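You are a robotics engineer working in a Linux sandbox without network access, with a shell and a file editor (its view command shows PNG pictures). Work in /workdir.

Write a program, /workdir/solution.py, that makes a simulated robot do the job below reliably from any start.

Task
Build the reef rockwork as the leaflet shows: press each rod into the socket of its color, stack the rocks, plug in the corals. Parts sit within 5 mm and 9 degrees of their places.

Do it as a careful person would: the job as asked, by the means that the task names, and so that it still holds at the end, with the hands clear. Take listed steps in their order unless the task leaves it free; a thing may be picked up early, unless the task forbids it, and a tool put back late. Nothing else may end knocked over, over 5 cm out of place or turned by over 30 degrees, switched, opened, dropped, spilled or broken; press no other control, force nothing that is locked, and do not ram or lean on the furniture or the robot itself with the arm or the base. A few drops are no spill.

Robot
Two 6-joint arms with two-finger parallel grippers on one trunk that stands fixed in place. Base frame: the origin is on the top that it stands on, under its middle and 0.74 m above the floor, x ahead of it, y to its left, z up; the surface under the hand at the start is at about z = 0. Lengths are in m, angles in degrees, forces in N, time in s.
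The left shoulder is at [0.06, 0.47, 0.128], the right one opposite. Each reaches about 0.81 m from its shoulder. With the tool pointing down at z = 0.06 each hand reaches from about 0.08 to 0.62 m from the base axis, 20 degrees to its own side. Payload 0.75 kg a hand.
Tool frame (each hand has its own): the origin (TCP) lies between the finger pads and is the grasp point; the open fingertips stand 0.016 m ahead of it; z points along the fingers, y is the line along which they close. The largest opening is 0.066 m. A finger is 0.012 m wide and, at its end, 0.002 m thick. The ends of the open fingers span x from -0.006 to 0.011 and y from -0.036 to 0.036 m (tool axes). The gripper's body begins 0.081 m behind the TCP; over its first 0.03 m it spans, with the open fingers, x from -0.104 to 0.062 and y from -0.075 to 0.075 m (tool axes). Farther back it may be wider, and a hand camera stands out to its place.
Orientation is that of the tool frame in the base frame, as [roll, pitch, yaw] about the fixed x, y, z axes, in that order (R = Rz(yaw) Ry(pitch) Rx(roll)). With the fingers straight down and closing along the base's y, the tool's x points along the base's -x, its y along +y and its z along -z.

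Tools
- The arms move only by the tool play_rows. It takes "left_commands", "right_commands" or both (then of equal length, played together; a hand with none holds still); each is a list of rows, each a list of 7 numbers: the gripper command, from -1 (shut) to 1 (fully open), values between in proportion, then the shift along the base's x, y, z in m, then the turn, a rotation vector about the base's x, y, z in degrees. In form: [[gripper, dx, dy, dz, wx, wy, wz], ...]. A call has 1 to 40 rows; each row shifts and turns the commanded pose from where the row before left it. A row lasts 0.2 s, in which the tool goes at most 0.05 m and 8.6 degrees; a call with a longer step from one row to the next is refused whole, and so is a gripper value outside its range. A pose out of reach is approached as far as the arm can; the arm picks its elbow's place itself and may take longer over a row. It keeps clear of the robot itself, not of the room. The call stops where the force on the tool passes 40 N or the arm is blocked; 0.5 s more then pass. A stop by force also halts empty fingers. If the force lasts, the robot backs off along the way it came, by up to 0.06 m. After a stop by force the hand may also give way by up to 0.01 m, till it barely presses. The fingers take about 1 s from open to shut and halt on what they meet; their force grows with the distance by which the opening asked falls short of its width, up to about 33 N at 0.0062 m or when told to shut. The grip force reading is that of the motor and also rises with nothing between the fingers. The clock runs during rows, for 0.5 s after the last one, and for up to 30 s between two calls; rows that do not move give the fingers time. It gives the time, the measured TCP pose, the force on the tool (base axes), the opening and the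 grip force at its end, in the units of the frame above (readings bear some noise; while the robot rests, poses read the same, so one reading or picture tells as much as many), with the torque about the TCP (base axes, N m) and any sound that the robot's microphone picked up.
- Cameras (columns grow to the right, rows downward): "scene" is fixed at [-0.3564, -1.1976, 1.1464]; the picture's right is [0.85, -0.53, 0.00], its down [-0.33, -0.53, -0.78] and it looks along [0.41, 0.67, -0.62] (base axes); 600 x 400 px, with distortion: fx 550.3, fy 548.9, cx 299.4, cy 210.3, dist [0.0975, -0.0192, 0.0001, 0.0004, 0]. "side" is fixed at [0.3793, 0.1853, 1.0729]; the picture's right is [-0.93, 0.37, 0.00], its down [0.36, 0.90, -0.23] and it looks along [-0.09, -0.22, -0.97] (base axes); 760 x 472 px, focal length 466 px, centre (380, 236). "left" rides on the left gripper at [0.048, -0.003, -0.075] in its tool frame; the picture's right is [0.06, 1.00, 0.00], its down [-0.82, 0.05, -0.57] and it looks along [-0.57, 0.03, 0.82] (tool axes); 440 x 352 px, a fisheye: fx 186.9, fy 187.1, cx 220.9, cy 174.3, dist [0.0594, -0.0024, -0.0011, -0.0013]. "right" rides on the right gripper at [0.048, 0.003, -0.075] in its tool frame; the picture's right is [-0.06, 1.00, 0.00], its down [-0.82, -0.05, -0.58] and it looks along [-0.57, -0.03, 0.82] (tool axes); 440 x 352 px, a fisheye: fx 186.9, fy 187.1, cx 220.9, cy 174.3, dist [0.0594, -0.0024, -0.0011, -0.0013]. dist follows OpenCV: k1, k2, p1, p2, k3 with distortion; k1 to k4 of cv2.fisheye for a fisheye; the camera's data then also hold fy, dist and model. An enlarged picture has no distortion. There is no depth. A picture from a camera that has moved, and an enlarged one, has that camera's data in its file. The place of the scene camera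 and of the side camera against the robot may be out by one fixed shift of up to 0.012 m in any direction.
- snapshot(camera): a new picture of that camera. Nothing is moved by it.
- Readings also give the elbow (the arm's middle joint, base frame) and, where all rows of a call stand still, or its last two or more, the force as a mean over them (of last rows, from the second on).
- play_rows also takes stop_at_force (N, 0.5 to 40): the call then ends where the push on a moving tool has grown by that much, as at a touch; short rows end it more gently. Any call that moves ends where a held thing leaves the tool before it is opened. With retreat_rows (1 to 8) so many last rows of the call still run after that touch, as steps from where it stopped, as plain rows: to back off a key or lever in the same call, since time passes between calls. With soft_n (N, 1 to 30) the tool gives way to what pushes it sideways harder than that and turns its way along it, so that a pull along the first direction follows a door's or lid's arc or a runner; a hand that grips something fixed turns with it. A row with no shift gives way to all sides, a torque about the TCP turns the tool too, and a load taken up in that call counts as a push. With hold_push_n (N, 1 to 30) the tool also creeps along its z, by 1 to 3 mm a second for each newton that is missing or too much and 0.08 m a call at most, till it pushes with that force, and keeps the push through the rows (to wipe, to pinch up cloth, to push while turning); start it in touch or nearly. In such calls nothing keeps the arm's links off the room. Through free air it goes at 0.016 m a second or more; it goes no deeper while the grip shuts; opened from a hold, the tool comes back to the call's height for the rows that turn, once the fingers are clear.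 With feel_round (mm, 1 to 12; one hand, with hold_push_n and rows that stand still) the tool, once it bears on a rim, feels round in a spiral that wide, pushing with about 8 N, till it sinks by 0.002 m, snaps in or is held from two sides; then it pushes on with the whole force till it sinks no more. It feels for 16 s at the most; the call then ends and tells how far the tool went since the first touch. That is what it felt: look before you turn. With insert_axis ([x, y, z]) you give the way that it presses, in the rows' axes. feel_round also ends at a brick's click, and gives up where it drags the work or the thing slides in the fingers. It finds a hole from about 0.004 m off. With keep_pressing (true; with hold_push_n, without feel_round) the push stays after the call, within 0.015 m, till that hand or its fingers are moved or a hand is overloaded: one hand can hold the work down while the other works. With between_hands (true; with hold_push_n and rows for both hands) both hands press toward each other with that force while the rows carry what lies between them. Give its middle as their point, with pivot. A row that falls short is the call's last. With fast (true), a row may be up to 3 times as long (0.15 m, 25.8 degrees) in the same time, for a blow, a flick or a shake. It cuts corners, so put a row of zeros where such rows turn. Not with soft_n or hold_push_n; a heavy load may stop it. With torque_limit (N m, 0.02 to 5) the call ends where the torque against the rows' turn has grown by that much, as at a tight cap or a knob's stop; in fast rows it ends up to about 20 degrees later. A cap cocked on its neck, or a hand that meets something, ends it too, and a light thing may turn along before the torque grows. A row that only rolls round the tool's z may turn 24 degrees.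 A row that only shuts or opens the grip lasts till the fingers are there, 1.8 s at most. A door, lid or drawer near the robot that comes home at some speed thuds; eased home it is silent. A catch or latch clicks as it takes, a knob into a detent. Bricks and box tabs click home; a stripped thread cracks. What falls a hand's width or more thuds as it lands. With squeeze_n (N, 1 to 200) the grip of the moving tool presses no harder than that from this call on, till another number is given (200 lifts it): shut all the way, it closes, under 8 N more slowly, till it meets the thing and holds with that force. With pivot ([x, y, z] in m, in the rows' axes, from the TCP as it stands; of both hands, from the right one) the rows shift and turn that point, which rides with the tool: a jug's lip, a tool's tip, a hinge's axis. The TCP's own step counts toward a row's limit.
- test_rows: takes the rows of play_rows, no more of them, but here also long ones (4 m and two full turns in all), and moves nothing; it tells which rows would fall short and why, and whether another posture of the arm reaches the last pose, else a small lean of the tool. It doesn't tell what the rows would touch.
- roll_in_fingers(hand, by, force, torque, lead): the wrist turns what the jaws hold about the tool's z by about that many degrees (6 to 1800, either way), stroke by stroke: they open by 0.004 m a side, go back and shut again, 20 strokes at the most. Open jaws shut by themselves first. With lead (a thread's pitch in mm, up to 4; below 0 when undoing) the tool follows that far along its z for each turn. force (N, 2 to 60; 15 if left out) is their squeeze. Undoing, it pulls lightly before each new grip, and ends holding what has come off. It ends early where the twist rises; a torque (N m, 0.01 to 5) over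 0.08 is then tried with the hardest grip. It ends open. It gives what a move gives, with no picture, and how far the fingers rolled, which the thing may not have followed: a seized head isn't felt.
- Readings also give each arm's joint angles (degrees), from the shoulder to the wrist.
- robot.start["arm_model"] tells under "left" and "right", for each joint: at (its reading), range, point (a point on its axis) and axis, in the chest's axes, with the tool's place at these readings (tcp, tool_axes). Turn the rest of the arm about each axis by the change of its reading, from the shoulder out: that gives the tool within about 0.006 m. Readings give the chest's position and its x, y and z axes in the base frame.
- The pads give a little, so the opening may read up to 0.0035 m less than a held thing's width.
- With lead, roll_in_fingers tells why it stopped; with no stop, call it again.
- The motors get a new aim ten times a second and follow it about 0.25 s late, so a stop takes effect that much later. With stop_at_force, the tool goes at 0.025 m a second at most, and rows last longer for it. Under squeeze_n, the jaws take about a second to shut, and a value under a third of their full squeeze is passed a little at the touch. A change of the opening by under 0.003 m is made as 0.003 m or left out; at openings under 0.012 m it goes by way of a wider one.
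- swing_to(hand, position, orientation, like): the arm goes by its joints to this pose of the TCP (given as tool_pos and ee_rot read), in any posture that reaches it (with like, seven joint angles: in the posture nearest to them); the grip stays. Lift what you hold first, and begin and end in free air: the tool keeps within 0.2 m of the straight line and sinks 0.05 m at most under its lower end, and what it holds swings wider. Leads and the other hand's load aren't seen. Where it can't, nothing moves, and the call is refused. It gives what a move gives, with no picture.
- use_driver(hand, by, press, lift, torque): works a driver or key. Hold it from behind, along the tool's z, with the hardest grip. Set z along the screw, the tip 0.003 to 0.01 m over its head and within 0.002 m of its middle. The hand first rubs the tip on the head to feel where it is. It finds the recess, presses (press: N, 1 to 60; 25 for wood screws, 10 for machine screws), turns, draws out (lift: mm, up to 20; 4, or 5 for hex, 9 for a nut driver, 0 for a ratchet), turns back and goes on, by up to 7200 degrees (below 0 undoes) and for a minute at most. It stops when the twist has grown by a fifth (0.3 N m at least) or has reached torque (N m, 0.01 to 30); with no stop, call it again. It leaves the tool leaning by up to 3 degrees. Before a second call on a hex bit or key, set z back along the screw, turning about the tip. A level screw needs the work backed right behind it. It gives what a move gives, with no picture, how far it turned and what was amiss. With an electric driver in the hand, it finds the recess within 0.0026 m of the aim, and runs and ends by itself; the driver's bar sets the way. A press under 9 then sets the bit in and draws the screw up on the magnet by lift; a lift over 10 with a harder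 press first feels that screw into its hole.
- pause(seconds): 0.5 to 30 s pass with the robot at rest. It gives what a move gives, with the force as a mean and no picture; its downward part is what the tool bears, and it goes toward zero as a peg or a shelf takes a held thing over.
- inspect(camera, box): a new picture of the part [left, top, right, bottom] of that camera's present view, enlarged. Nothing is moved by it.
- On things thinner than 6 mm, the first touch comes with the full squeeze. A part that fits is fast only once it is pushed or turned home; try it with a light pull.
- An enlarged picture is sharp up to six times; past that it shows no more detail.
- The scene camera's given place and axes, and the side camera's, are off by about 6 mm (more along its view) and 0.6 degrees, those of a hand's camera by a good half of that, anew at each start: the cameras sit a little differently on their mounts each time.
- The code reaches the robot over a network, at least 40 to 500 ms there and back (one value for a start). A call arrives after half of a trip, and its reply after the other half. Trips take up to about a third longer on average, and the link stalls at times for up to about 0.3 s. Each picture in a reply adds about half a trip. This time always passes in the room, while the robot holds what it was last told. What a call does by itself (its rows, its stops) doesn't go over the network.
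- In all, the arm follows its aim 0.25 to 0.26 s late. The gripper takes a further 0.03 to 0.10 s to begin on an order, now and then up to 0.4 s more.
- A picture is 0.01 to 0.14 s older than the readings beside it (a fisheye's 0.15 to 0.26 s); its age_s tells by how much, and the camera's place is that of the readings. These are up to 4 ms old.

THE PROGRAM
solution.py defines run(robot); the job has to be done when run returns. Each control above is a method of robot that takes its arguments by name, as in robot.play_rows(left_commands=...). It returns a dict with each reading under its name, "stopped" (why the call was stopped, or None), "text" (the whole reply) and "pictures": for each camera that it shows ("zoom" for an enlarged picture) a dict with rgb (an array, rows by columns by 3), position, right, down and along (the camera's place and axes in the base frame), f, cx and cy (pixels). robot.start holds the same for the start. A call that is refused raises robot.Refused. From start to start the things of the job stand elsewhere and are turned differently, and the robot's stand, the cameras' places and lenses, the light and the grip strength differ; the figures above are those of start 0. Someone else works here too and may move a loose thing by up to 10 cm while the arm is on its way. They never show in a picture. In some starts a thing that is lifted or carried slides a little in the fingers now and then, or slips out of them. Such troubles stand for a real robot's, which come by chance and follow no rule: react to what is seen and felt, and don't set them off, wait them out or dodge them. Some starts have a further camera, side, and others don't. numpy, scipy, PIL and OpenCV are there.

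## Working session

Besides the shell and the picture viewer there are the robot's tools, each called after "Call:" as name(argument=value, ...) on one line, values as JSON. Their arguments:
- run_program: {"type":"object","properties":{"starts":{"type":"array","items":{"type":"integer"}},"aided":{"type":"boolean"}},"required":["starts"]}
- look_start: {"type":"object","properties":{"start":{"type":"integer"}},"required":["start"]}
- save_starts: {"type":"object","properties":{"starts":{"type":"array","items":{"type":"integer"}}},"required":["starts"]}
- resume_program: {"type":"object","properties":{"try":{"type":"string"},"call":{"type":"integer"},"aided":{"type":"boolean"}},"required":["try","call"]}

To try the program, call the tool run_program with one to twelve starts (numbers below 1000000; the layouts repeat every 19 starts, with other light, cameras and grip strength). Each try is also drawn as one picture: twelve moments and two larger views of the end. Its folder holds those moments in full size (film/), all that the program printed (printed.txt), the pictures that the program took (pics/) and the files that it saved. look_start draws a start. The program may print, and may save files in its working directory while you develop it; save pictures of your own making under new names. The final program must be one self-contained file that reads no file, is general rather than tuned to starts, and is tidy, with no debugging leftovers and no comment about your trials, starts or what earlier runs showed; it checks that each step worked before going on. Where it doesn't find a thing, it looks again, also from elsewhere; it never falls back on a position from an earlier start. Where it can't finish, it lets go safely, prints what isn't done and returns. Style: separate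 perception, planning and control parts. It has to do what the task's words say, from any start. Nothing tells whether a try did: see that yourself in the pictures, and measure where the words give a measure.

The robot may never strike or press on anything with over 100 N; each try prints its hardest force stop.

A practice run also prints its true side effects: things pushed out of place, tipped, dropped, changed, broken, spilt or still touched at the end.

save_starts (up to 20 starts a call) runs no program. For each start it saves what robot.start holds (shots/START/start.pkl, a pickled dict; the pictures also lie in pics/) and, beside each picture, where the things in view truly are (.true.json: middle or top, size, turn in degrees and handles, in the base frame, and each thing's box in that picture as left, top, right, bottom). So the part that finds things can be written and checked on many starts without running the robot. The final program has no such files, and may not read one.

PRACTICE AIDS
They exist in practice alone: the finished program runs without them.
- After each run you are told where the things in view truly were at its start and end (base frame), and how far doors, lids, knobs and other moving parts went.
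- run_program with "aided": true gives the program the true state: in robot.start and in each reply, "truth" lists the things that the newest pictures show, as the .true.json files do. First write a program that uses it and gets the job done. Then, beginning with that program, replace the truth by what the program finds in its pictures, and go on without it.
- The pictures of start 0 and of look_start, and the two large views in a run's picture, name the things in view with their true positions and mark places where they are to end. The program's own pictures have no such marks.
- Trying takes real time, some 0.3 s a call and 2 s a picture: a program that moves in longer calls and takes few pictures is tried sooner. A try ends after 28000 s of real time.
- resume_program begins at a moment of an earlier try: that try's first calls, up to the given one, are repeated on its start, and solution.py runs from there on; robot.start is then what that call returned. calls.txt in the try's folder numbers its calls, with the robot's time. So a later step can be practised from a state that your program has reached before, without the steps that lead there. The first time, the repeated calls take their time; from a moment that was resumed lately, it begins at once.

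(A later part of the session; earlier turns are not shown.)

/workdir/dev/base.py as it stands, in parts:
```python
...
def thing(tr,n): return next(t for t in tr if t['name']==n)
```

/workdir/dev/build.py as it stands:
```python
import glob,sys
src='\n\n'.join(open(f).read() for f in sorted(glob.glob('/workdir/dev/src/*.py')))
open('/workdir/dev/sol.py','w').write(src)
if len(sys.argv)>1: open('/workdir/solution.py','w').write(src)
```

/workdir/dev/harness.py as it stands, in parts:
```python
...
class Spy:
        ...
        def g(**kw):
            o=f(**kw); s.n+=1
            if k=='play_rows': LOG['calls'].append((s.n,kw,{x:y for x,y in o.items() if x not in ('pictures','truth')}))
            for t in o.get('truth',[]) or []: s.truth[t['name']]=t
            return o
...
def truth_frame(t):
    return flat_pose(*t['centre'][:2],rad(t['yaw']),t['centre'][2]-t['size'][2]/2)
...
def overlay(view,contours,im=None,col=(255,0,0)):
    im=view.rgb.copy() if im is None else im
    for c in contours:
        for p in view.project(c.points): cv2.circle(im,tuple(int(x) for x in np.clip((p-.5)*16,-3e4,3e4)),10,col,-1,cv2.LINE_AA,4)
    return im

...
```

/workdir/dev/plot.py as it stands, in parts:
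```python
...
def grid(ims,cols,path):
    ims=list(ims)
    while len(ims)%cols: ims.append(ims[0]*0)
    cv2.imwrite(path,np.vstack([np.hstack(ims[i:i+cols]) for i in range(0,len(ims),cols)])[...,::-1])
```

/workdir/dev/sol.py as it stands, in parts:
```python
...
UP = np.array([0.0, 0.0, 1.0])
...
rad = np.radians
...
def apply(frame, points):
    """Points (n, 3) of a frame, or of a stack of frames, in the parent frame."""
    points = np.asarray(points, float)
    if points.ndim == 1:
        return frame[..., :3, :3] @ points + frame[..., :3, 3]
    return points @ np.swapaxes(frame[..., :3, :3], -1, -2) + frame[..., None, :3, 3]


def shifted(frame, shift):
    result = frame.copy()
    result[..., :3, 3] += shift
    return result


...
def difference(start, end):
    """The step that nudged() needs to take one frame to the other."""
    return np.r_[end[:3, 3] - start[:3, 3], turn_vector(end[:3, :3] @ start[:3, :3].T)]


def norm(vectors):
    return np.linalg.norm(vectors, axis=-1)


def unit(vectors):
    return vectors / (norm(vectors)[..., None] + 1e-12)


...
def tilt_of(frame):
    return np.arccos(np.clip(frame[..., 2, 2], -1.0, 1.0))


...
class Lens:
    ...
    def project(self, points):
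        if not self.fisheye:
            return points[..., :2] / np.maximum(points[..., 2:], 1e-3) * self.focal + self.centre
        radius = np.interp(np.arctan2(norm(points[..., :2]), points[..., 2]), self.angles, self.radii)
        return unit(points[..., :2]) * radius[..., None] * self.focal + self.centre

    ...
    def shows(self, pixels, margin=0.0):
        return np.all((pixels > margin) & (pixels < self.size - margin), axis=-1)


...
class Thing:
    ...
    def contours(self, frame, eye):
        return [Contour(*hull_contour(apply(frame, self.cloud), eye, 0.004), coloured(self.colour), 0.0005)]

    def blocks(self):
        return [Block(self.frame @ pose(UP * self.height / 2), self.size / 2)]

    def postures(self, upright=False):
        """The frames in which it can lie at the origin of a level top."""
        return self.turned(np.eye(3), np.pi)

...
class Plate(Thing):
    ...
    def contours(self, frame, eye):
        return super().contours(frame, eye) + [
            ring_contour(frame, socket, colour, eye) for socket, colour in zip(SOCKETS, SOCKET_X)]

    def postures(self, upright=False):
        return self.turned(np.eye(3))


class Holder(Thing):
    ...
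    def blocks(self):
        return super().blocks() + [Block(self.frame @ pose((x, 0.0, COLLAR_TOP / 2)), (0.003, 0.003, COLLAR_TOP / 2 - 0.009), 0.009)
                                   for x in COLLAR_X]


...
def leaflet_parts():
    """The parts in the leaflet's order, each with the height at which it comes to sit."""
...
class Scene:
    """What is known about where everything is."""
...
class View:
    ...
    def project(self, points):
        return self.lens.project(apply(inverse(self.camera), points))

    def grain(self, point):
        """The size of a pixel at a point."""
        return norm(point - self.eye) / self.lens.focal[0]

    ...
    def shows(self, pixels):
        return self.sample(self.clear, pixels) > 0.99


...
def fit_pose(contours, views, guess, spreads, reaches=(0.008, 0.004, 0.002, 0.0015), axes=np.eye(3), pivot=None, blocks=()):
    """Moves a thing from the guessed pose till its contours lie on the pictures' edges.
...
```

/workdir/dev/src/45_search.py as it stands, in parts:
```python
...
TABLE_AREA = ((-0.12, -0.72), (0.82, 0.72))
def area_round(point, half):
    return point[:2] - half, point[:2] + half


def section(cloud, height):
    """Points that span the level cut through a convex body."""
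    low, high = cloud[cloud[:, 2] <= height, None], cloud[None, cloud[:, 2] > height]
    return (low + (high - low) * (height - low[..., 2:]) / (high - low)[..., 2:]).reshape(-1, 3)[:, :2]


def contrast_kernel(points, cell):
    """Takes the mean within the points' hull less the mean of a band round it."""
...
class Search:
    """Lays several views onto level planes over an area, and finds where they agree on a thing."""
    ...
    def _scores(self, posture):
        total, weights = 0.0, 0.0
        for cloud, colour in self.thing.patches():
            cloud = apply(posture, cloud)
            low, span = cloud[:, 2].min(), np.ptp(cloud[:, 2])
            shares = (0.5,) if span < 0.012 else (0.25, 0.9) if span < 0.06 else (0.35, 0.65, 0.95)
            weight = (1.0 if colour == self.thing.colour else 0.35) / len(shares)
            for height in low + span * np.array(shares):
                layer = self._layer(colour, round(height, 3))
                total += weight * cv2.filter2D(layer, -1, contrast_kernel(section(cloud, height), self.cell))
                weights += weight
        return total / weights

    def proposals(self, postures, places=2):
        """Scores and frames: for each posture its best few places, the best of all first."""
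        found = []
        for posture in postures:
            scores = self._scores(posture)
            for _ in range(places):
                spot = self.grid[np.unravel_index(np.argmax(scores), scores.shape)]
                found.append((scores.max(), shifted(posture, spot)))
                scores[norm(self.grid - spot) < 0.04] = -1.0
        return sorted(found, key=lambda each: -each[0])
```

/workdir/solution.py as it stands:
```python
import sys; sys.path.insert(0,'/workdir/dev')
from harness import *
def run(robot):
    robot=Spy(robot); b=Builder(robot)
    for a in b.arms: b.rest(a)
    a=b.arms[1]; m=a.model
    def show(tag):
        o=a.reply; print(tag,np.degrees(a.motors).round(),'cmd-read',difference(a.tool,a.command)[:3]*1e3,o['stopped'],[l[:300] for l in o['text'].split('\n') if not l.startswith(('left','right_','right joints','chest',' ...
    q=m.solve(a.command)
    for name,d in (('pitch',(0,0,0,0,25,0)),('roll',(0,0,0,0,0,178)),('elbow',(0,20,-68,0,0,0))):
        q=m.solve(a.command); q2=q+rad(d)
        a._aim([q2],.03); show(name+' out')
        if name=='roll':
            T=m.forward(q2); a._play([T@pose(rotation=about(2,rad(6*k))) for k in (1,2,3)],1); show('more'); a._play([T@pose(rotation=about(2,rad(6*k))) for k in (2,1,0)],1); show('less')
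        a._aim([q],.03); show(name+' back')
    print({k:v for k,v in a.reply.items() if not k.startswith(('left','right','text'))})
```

View /tmp/a.png

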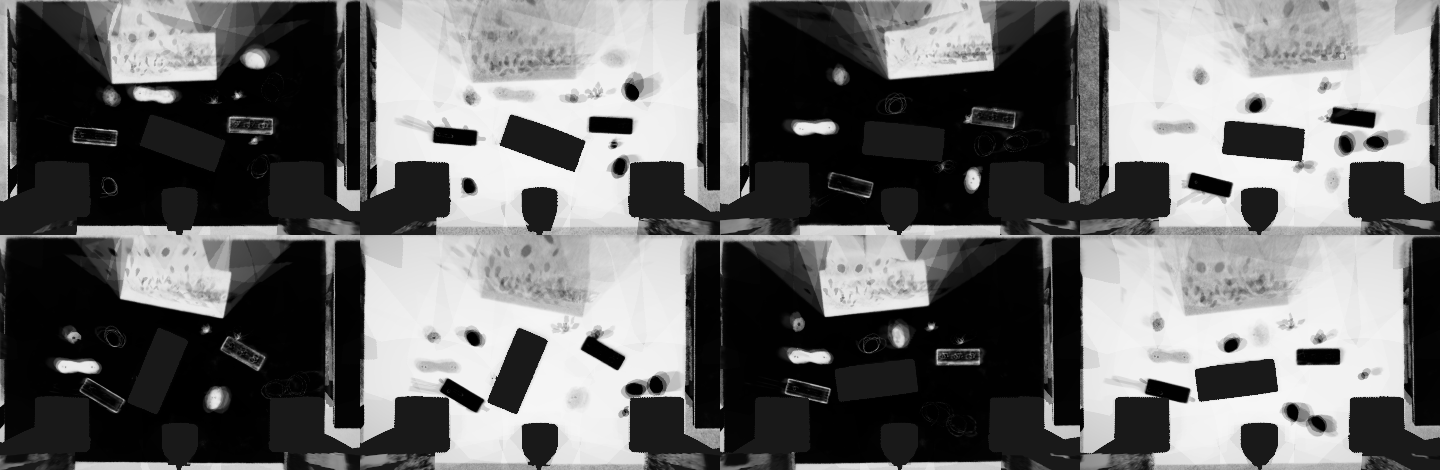

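```bash
cd /workdir/dev; python3 - <<'E'
def sub(f,a,b):
    s=open('src/'+f).read(); assert a in s,(f,a); open('src/'+f,'w').write(s.replace(a,b))
s=open('src/45_search.py').read(); a=s.index('    def proposals(')
s=s[:a]+'''    def proposals(self, postures, places, turns):
        """Scores and frames: the best few places, each with its best few distinct postures."""
        scores = np.array([self._scores(posture) for posture in postures])
        rim = int(self.thing.size[:2].min() / 2 / self.cell) + 1
        scores[:, :rim] = scores[:, -rim:] = scores[:, :, :rim] = scores[:, :, -rim:] = -1.0
        found, least = [], max(0.7 * scores.max(), 0.12)
        for _ in range(places):
            peak = self.grid[np.unravel_index(np.argmax(scores.max(axis=0)), scores.shape[1:])]
            near, here = norm(self.grid - peak) < 0.03, []
            local = scores[:, near]
            for index in np.argsort(-local.max(axis=1)):
                frame = shifted(postures[index], self.grid[near][np.argmax(local[index])])
                if local[index].max() > least and len(here) < turns and all(
                        norm(difference(frame, other)[3:]) > rad(25) for _, other in here):
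                    here.append((local[index].max(), frame))
            found += here
            scores[:, near] = -1.0
        return found


def fit_thing(thing, views, scene, guess, reaches=(0.008, 0.004, 0.002, 0.0015), lean=None):
    """Fits a thing that rests near the guessed pose, in the few views that show it best."""
    points = apply(guess, thing.cloud)
    middle = points.mean(axis=0)
    worth = [view.shows(view.project(points[None])).mean() * unit(view.eye - middle)[2] / view.grain(middle) for view in views]
    views = [views[index] for index in np.argsort(worth)[::-1][:4]]
    if lean is None:
        lean = 0.15 if tilt_of(guess) > rad(10) else 0.04 if isinstance(thing, Rod) else 0.012
    return fit_pose(thing.contours, views, guess, (0.01, 0.01, 0.003, lean, lean, 0.3), reaches,
                    pivot=middle, blocks=scene.blocks([thing]))


def locate(thing, views, scene, area=TABLE_AREA, upright=False, places=3, turns=2):
    """The best fit of the thing within an area, or None if nothing there looks like it."""
    best, result = 0.0, None
    for score, frame in Search(thing, views, scene, area).proposals(thing.postures(upright), places, turns):
        fit = fit_thing(thing, views, scene, frame)
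        if fit.agreement * (score + 0.5) > best:
            best, result = fit.agreement * (score + 0.5), fit
    return result
'''
s=s.replace('cv2.filter2D(layer, -1, contrast_kernel(section(cloud, height), self.cell))','''cv2.filter2D(layer, -1, contrast_kernel(section(cloud, height), self.cell),
                                               borderType=cv2.BORDER_REPLICATE)''')
open('src/45_search.py','w').write(s)
E
python3 build.py; cat > t.py <<'E'
from harness import *
from plot import grid
import time
S=pickle.load(open('shapes.pkl','rb')); rng=np.random.default_rng(0); ims=[]
for ri,r in enumerate(('017_start61','017_start82','017_start38')):
    L=pickle.load(open(f'/workdir/runs/{r}/log.pkl','rb')); sc=Scene(); T=L['truth0']
    for p in sc.parts: p.frame=truth_frame(T[p.name])
    for h,n in zip(sc.holders,('rod holder','frag holder')): h.frame=truth_frame(T[n])
    for p in sc.parts[3:]:
        V=[d['view'] for d in L['views'] if d['part']==p.name]; V=[v for v in V if unit(v.eye-p.middle)[2]>.4]; out=[]; t0=time.time()
        for k in range(2):
            vs=[V[i] for i in rng.choice(len(V),2,replace=False)]
            pr=Search(p,vs,sc,area_round(p.middle,.07)).proposals(p.postures(isinstance(p,Rock)),1,8)
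            fits=sorted([(fit_thing(p,vs,sc,f),s) for s,f in pr],key=lambda x:-x[0].agreement*(x[1]+.5)); f,s=fits[0]
            ref=S[p.name,'frames'][ri] if isinstance(p,Rock) else p.frame
            e=difference(ref,f.frame); alt=[(g.agreement,g.misfit) for g,_ in fits if norm(difference(g.frame,f.frame)[3:])>.3]
            out.append('s%.2f a%.2f/%.2f e%.1f %.1f y%.1f t%.0f'%(s,f.agreement,max(alt+[(0,0)])[0],norm(e[:2])*1e3,e[2]*1e3,np.degrees(e[5]),np.degrees(tilt_of(f.frame))))
            if isinstance(p,Coral): ims+=[cv2.resize(overlay(v,p.contours(f.frame,v.eye)),(300,300),interpolation=cv2.INTER_AREA) for v in vs[:2-k]]
        print(p.name[:8],round(time.time()-t0),' | '.join(out))
grid(ims,6,'/tmp/a.png')
E
python3 t.py
```

```text
white ro 3 s0.53 a0.84/0.53 e0.1 0.2 y0.0 t0 | s0.54 a0.77/0.41 e0.4 0.2 y-0.1 t0
beige ro 3 s0.57 a0.91/0.55 e0.3 -0.6 y-0.3 t0 | s0.58 a0.88/0.59 e0.2 -0.2 y-0.4 t0
purple r 3 s0.69 a0.93/0.53 e0.1 -0.6 y0.1 t1 | s0.71 a0.94/0.49 e0.3 -0.2 y-0.1 t0
long arc 1 s0.51 a0.10/0.10 e40.5 -0.8 y0.1 t0 | s0.45 a0.11/0.10 e14.5 0.7 y0.4 t0
pink roc 2 s0.75 a0.97/0.54 e0.3 -0.3 y-0.1 t1 | s0.57 a0.95/0.58 e0.3 -0.3 y0.3 t0
grey roc 2 s0.57 a0.92/0.58 e0.5 -0.1 y0.2 t0 | s0.72 a0.97/0.68 e0.3 0.1 y0.5 t0
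teal sta 3 s0.55 a0.66/0.28 e3.2 4.0 y-10.0 t0 | s0.55 a0.66/0.28 e3.2 4.0 y-10.0 t0
orange p 1 s0.35 a0.74/0.00 e5.1 2.6 y7.4 t0 | s0.35 a0.74/0.00 e5.1 2.6 y7.4 t0
green br 3 s0.58 a0.43/0.29 e3.4 5.1 y174.6 t0 | s0.58 a0.43/0.29 e3.4 5.1 y174.6 t0
white ro 2 s0.58 a0.84/0.51 e0.3 0.1 y-0.0 t1 | s0.59 a0.89/0.52 e0.0 -0.1 y-0.1 t1
beige ro 3 s0.62 a0.89/0.51 e0.1 -0.2 y-0.0 t0 | s0.60 a0.88/0.57 e0.4 0.0 y0.2 t1
purple r 2 s0.51 a0.92/0.54 e0.2 0.0 y0.3 t0 | s0.59 a0.88/0.52 e0.4 -0.1 y-0.2 t1
long arc 1 s0.49 a0.09/0.09 e30.8 1.2 y-0.3 t1 | s0.56 a0.10/0.09 e34.5 4.1 y1.3 t0
pink roc 3 s0.75 a0.94/0.59 e0.1 0.2 y-0.3 t0 | s0.70 a0.90/0.51 e0.1 0.3 y0.0 t0
grey roc 3 s0.71 a0.93/0.56 e0.2 0.2 y-0.6 t0 | s0.56 a0.89/0.54 e0.3 0.2 y0.2 t0
teal sta 1 s0.48 a0.79/0.00 e5.2 1.7 y164.9 t0 | s0.57 a0.78/0.62 e5.3 1.5 y165.8 t0
orange p 3 s0.56 a0.70/0.53 e5.7 1.4 y-162.0 t0 | s0.56 a0.70/0.53 e5.7 1.4 y-162.0 t0
green br 3 s0.60 a0.41/0.35 e6.2 1.9 y111.2 t0 | s0.59 a0.40/0.36 e6.1 1.3 y110.8 t0
white ro 2 s0.43 a0.79/0.53 e0.5 0.1 y0.4 t0 | s0.54 a0.80/0.49 e0.4 0.1 y0.1 t1
beige ro 2 s0.51 a0.94/0.56 e0.3 0.4 y0.2 t0 | s0.55 a0.85/0.51 e0.6 0.2 y0.1 t0
purple r 3 s0.57 a0.86/0.53 e0.1 -0.5 y-0.7 t1 | s0.51 a0.88/0.51 e0.3 -0.0 y-0.5 t1
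long arc 1 s0.44 a0.10/0.06 e32.4 7.5 y-178.6 t0 | s0.50 a0.10/0.07 e34.0 4.4 y3.1 t0
pink roc 2 s0.56 a0.92/0.56 e0.3 0.2 y1.0 t0 | s0.59 a0.96/0.59 e0.5 -0.3 y0.4 t0
grey roc 3 s0.62 a0.90/0.50 e0.2 -0.7 y0.1 t0 | s0.57 a0.84/0.45 e0.1 -0.4 y0.4 t0
teal sta 2 s0.58 a0.63/0.06 e3.7 2.9 y-36.4 t1 | s0.58 a0.63/0.06 e3.7 2.9 y-36.4 t1
orange p 2 s0.47 a0.72/0.36 e2.9 2.4 y65.3 t0 | s0.60 a0.68/0.34 e3.3 3.0 y68.2 t0
green br 3 s0.21 a0.83/0.74 e22.5 24.3 y-78.2 t99 | s0.25 a0.78/0.50 e22.7 24.1 y-78.6 t98
```

View /tmp/a.png

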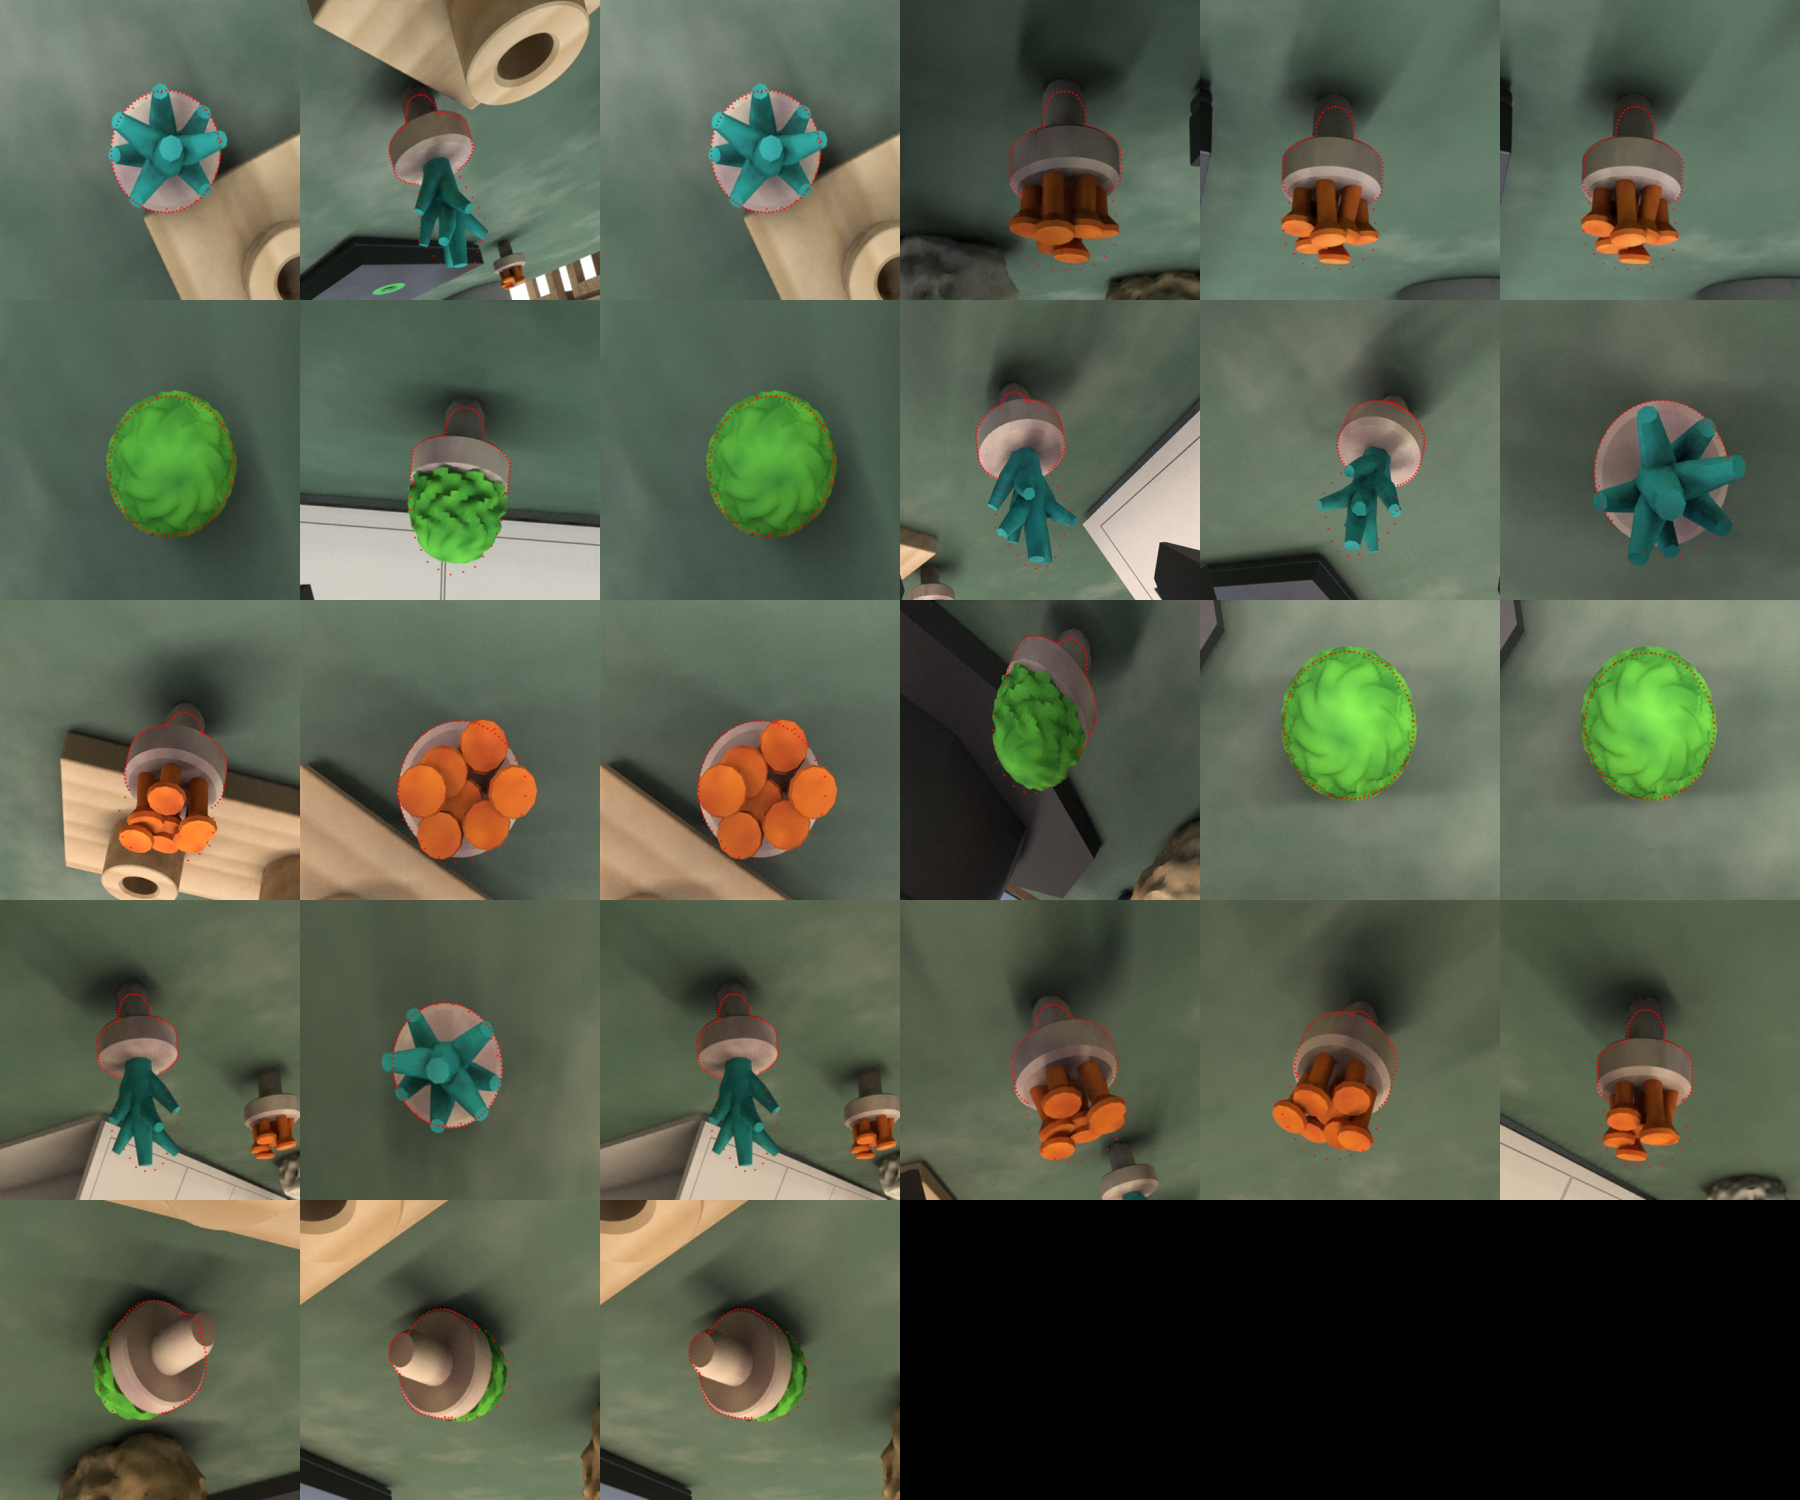

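```bash
cd /workdir/dev; cat > t.py <<'E'
from harness import *
from plot import grid
data=[]
for ri,r in enumerate(('017_start61','017_start82','017_start38')):
    L=pickle.load(open(f'/workdir/runs/{r}/log.pkl','rb')); T=L['truth0']
    for i,p in enumerate(leaflet_parts()[9:]):
        V=[d['view'] for d in L['views'] if d['part']==p.name]; f=truth_frame(T[p.name]); sc=Scene()
        if T[p.name]['tilt']>5: f=locate(p,V,sc,area_round(np.array(T[p.name]['centre']),.07)).frame
        else: f=shifted(fit_thing(p,V,sc,f).frame,-.003*UP)
        data.append([i,V,f])
    del L
def score(b,t,R,keep=False):
    sol.DISC_BOTTOM,sol.DISC_TOP,sol.DISC_RADIUS=b,t,R; P=leaflet_parts()[9:]; o=[]
    for d in data:
        i,V,f=d; fit=fit_pose(lambda f,e:P[i].contours(f,e)[:2],V,f,(.01,.01,.005,.02,.02,.02),(.004,.002,.001)); o.append((fit.agreement,fit.misfit*1e3,fit.frame[2,3]*1e3))
        if keep: d[2]=fit.frame
    return np.array(o)
score(.015,.023,.013,True)
for b,t,R in [(.014,.022,.013),(.015,.023,.013),(.016,.024,.013),(.015,.024,.013),(.015,.022,.013),(.014,.023,.013),(.014,.024,.013),(.015,.023,.0127),(.015,.023,.0133)]:
    o=score(b,t,R); print(b,t,R,np.round(o[:,:2].mean(0),3).tolist(),o[-1,:2],o[:-1,2].mean())
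E
python3 t.py
```

```text
0.014 0.022 0.013 [0.697, 0.548] [0.69 0.54] 1.0372150943979463
0.015 0.023 0.013 [0.754, 0.511] [0.81 0.46] 0.07230396986070575
0.016 0.024 0.013 [0.727, 0.528] [0.75 0.52] -0.76700763278304
0.015 0.024 0.013 [0.757, 0.497] [0.79 0.48] -0.14277455575508607
0.015 0.022 0.013 [0.697, 0.561] [0.81 0.46] 0.011891455072424229
0.014 0.023 0.013 [0.718, 0.525] [0.72 0.54] 0.7943833092600019
0.014 0.024 0.013 [0.668, 0.574] [0.71 0.56] 0.48530874199308255
0.015 0.023 0.0127 [0.682, 0.569] [0.74 0.49] -0.12248849361173722
0.015 0.023 0.0133 [0.736, 0.532] [0.77 0.5 ] 0.20090268190831392
```

```bash
cd /workdir; cut -c1-330 runs/016_start334/printed.txt | head -70
```

```text
misses [0.19 0.42 0.51] [238.06  92.38]
orange rod left 2 5.9 call 68
 pre [-7.16  3.17] 0.76 gap 0.0084 inhand [-0.12 -2.79 -0.28] [ 1.08  0.28 -3.51] 0.55
 hover truth-est [ 2.82 -2.03 -1.22] 2 -62
   0:1(-0.8 -0.0 10.9) 0:1(-1.5 -0.5 6.3) 0:1(-1.3 -0.9 1.7) .. 20:24(-0.9 0.9 -42.6) 20:23(-0.8 0.8 -45.5) 20:23(-1.0 1.0 -47.8) 20:23(-1.0 1.0 -50.1) 20:23(-0.8 1.0 -52.8) 20:31(-0.9 0.8 -55.1) 20:6(-0.3 1.4 -54.9)['stops so far: 1, the hardest at 42 N']
   end [0.11 0.21 0.  ] 0 -34.0
yellow rod left 2 5.8 call 122
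 pre [-7.21  1.51] 0.7 gap 0.0084 inhand [ 0.31 -2.74 -0.8 ] [ 0.05  0.23 -0.13] 0.74
 hover truth-est [ 3.96 -3.31 -0.49] 1 -62
   0:4(-0.1 0.3 11.1)['stops so far: 1, the hardest at 42 N'] 0:9(0.4 -1.0 10.5)['stops so far: 1, the hardest at 42 N'] 4:12(0.3 -1.5 10.4)['stops so far: 1, the hardest at 42 N'] .. 20:23(-2.4 0.7 -9.5)['stops so far: 1, the hardest at 42 N'] 20:23(-2.6 0.5 -12.1)['stops so far: 1, the hardest at 42 N'] 20:23(-2.8 0.5 -15.1)['
   end [-0.86  0.03  0.  ] 0 -47.0
green rod left 1 5.7 call 162
 pre [-10.1   -1.46] 0.85 gap 0.0084 inhand [ 0.32 -0.99 -0.23] [-0.01  0.14  0.02] 0.68
 hover truth-est [ 2.11 -2.6   0.06] 1 -92
   0:0(-1.3 -0.8 10.4)['stops so far: 1, the hardest at 42 N'] 0:2(-1.0 -0.5 7.5)['stops so far: 1, the hardest at 42 N'] 0:1(-1.2 -0.6 4.8)['stops so far: 1, the hardest at 42 N'] .. 20:22(-2.0 1.1 -29.6)['stops so far: 1, the hardest at 42 N'] 20:23(-2.1 1.0 -32.0)['stops so far: 1, the hardest at 42 N'] 20:22(-2.1 1.2 -34.3)[
   end [-0.06 -0.61  0.  ] 0 -89.0
white rock left 13 4.2 call 215
 pre [-4.52  4.42] 0.68 gap 0.0552 inhand [1.15 0.08 0.32] [ 0.05 -0.17 -0.18] 0.45
 hover truth-est [ 4.63 -5.88 -0.94] 1 1
   0:-0(-0.4 -0.6 87.8)['stops so far: 1, the hardest at 42 N'] 0:7(-0.4 -1.4 86.7)['stops so far: 1, the hardest at 42 N'] 0:6(-0.4 -2.3 86.7)['stops so far: 1, the hardest at 42 N'] .. 4:1(-3.9 2.3 12.4)['stops so far: 1, the hardest at 42 N'] 4:-0(-3.8 2.5 6.2)['stops so far: 1, the hardest at 42 N'] 4:3(-3.5 1.7 1.6)['stops 
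   end [-0.17 -1.77  0.  ] 0 0.0
beige rock left 0 -inf call 260
purple rock right 4 5.1 call 260
 pre [-0.49  1.48] 0.87 gap 0.0507 inhand [ 0.37 -0.49 -0.22] [ 0.03 -0.17 -0.23] 0.63
 hover truth-est [ 2.59 -3.46 -0.12] 2 -1
   0:0(0.2 -1.0 66.8)['stops so far: 1, the hardest at 42 N'] 0:0(0.1 -0.2 64.4)['stops so far: 1, the hardest at 42 N'] 0:0(0.3 0.3 61.2)['stops so far: 1, the hardest at 42 N'] .. 0:1(-0.7 1.0 16.5)['stops so far: 1, the hardest at 42 N'] 0:1(-0.1 1.0 7.2)['stops so far: 1, the hardest at 42 N'] 0:1(-0.8 0.5 5.6)['stops so far
   end [-0.06 -0.61 -0.  ] 0 -2.0
long arch rock left 25 4.7 call 299
 pre [-7.27  4.72] 0.29 gap 0.0277 inhand [-1.06  0.65  1.55] [-0.02  0.3   0.25] 0.22
 hover truth-est [ 3.46 -4.05  0.71] 0 -1
   0:1(-0.9 -0.4 42.7)['stops so far: 1, the hardest at 42 N'] 0:-0(-1.2 -0.6 38.8)['stops so far: 1, the hardest at 42 N'] 0:0(-1.4 -0.5 27.5)['stops so far: 1, the hardest at 42 N'] .. 0:1(-1.1 -0.3 15.2)['stops so far: 1, the hardest at 42 N'] 0:-1(-1.4 -0.3 3.3)['stops so far: 1, the hardest at 42 N'] 0:-0(-1.4 0.1 -0.5)['st
   end [-0.45 -0.37 -3.  ] 6 0.0
pink rock left 7 5.8 call 333
 pre [-5.82  6.06] 0.81 gap 0.0468 inhand [-0.25 -0.44  0.07] [-0.04 -0.07  0.03] 0.52
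 hover truth-est [ 5.41 -4.17 -1.53] 0 1
   0:1(-0.1 -0.3 14.7)['stops so far: 1, the hardest at 42 N'] 0:1(-0.8 -0.2 11.0)['stops so far: 1, the hardest at 42 N'] 0:1(-1.1 -0.1 7.8)['stops so far: 1, the hardest at 42 N'] .. 0:2(-0.4 -0.4 4.7)['stops so far: 1, the hardest at 42 N'] 0:1(-1.0 0.5 1.8)['stops so far: 1, the hardest at 42 N'] 0:11(-1.1 0.5 1.1)['stops so
   end [2.23 0.92 3.  ] 6 -1.0
grey rock left 10 5.6 call 361
 pre [-10.14   5.88] 0.74 gap 0.0473 inhand [ 0.65 -2.2   0.15] [-0.1  -0.22  0.24] 0.52
 hover truth-est [ 2.57 -4.18 -1.13] 1 1
   0:0(0.5 -0.1 20.8)['stops so far: 1, the hardest at 42 N'] 0:2(0.2 -0.0 18.4)['stops so far: 1, the hardest at 42 N'] 0:5(0.0 -0.0 18.2)['stops so far: 1, the hardest at 42 N'] .. 4:0(-0.6 1.0 8.3)['stops so far: 1, the hardest at 42 N'] 4:4(-0.5 1.5 2.5)['stops so far: 1, the hardest at 42 N'] 4:12(0.2 1.3 1.4)['stops so far
   end [-0.78  1.51 -0.  ] 0 0.0
teal staghorn coral left 5 3.6 call 393
 pre [0.45 5.29] 0.78 gap 0.0244 inhand [2.29 3.53 0.43] [-0.    0.18 -0.01] 0.46
 hover truth-est [ 0.83 -3.66 -0.76] 0 61
   0:2(-0.8 -0.5 11.9)['stops so far: 1, the hardest at 42 N'] 0:4(-0.3 -0.6 9.2)['stops so far: 1, the hardest at 42 N'] 0:6(0.5 -2.0 9.0)['stops so far: 1, the hardest at 42 N'] .. 4:10(0.6 -0.3 7.1)['stops so far: 1, the hardest at 42 N'] 8:12(0.9 0.0 6.0)['stops so far: 1, the hardest at 42 N'] 8:14(0.8 -0.2 5.7)['stops so f
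   end [3.22 0.78 4.5 ] 4 62.0
orange polyp coral left 0 -inf call 427
green brain coral right 1 4.7 call 427
 pre [1.36 3.06] 0.43 gap 0.0241 inhand [-0.94  3.95  0.03] [-0.03 -0.01 -0.29] 0.5
 hover truth-est [ 1.5  -1.78 -0.49] 3 -15
   0:-0(-0.7 -0.1 11.0)['stops so far: 1, the hardest at 42 N'] 0:0(-0.4 0.3 8.2)['stops so far: 1, the hardest at 42 N'] 0:1(-0.8 0.7 7.9)['stops so far: 1, the hardest at 42 N'] .. 8:8(-1.0 0.3 7.2)['stops so far: 1, the hardest at 42 N'] 12:6(-1.1 0.2 7.2)['stops so far: 1, the hardest at 42 N'] 16:10(-1.2 0.1 5.5)['stops so 
   end [-0.2 -1.6 -0.5] 2 -15.0
```

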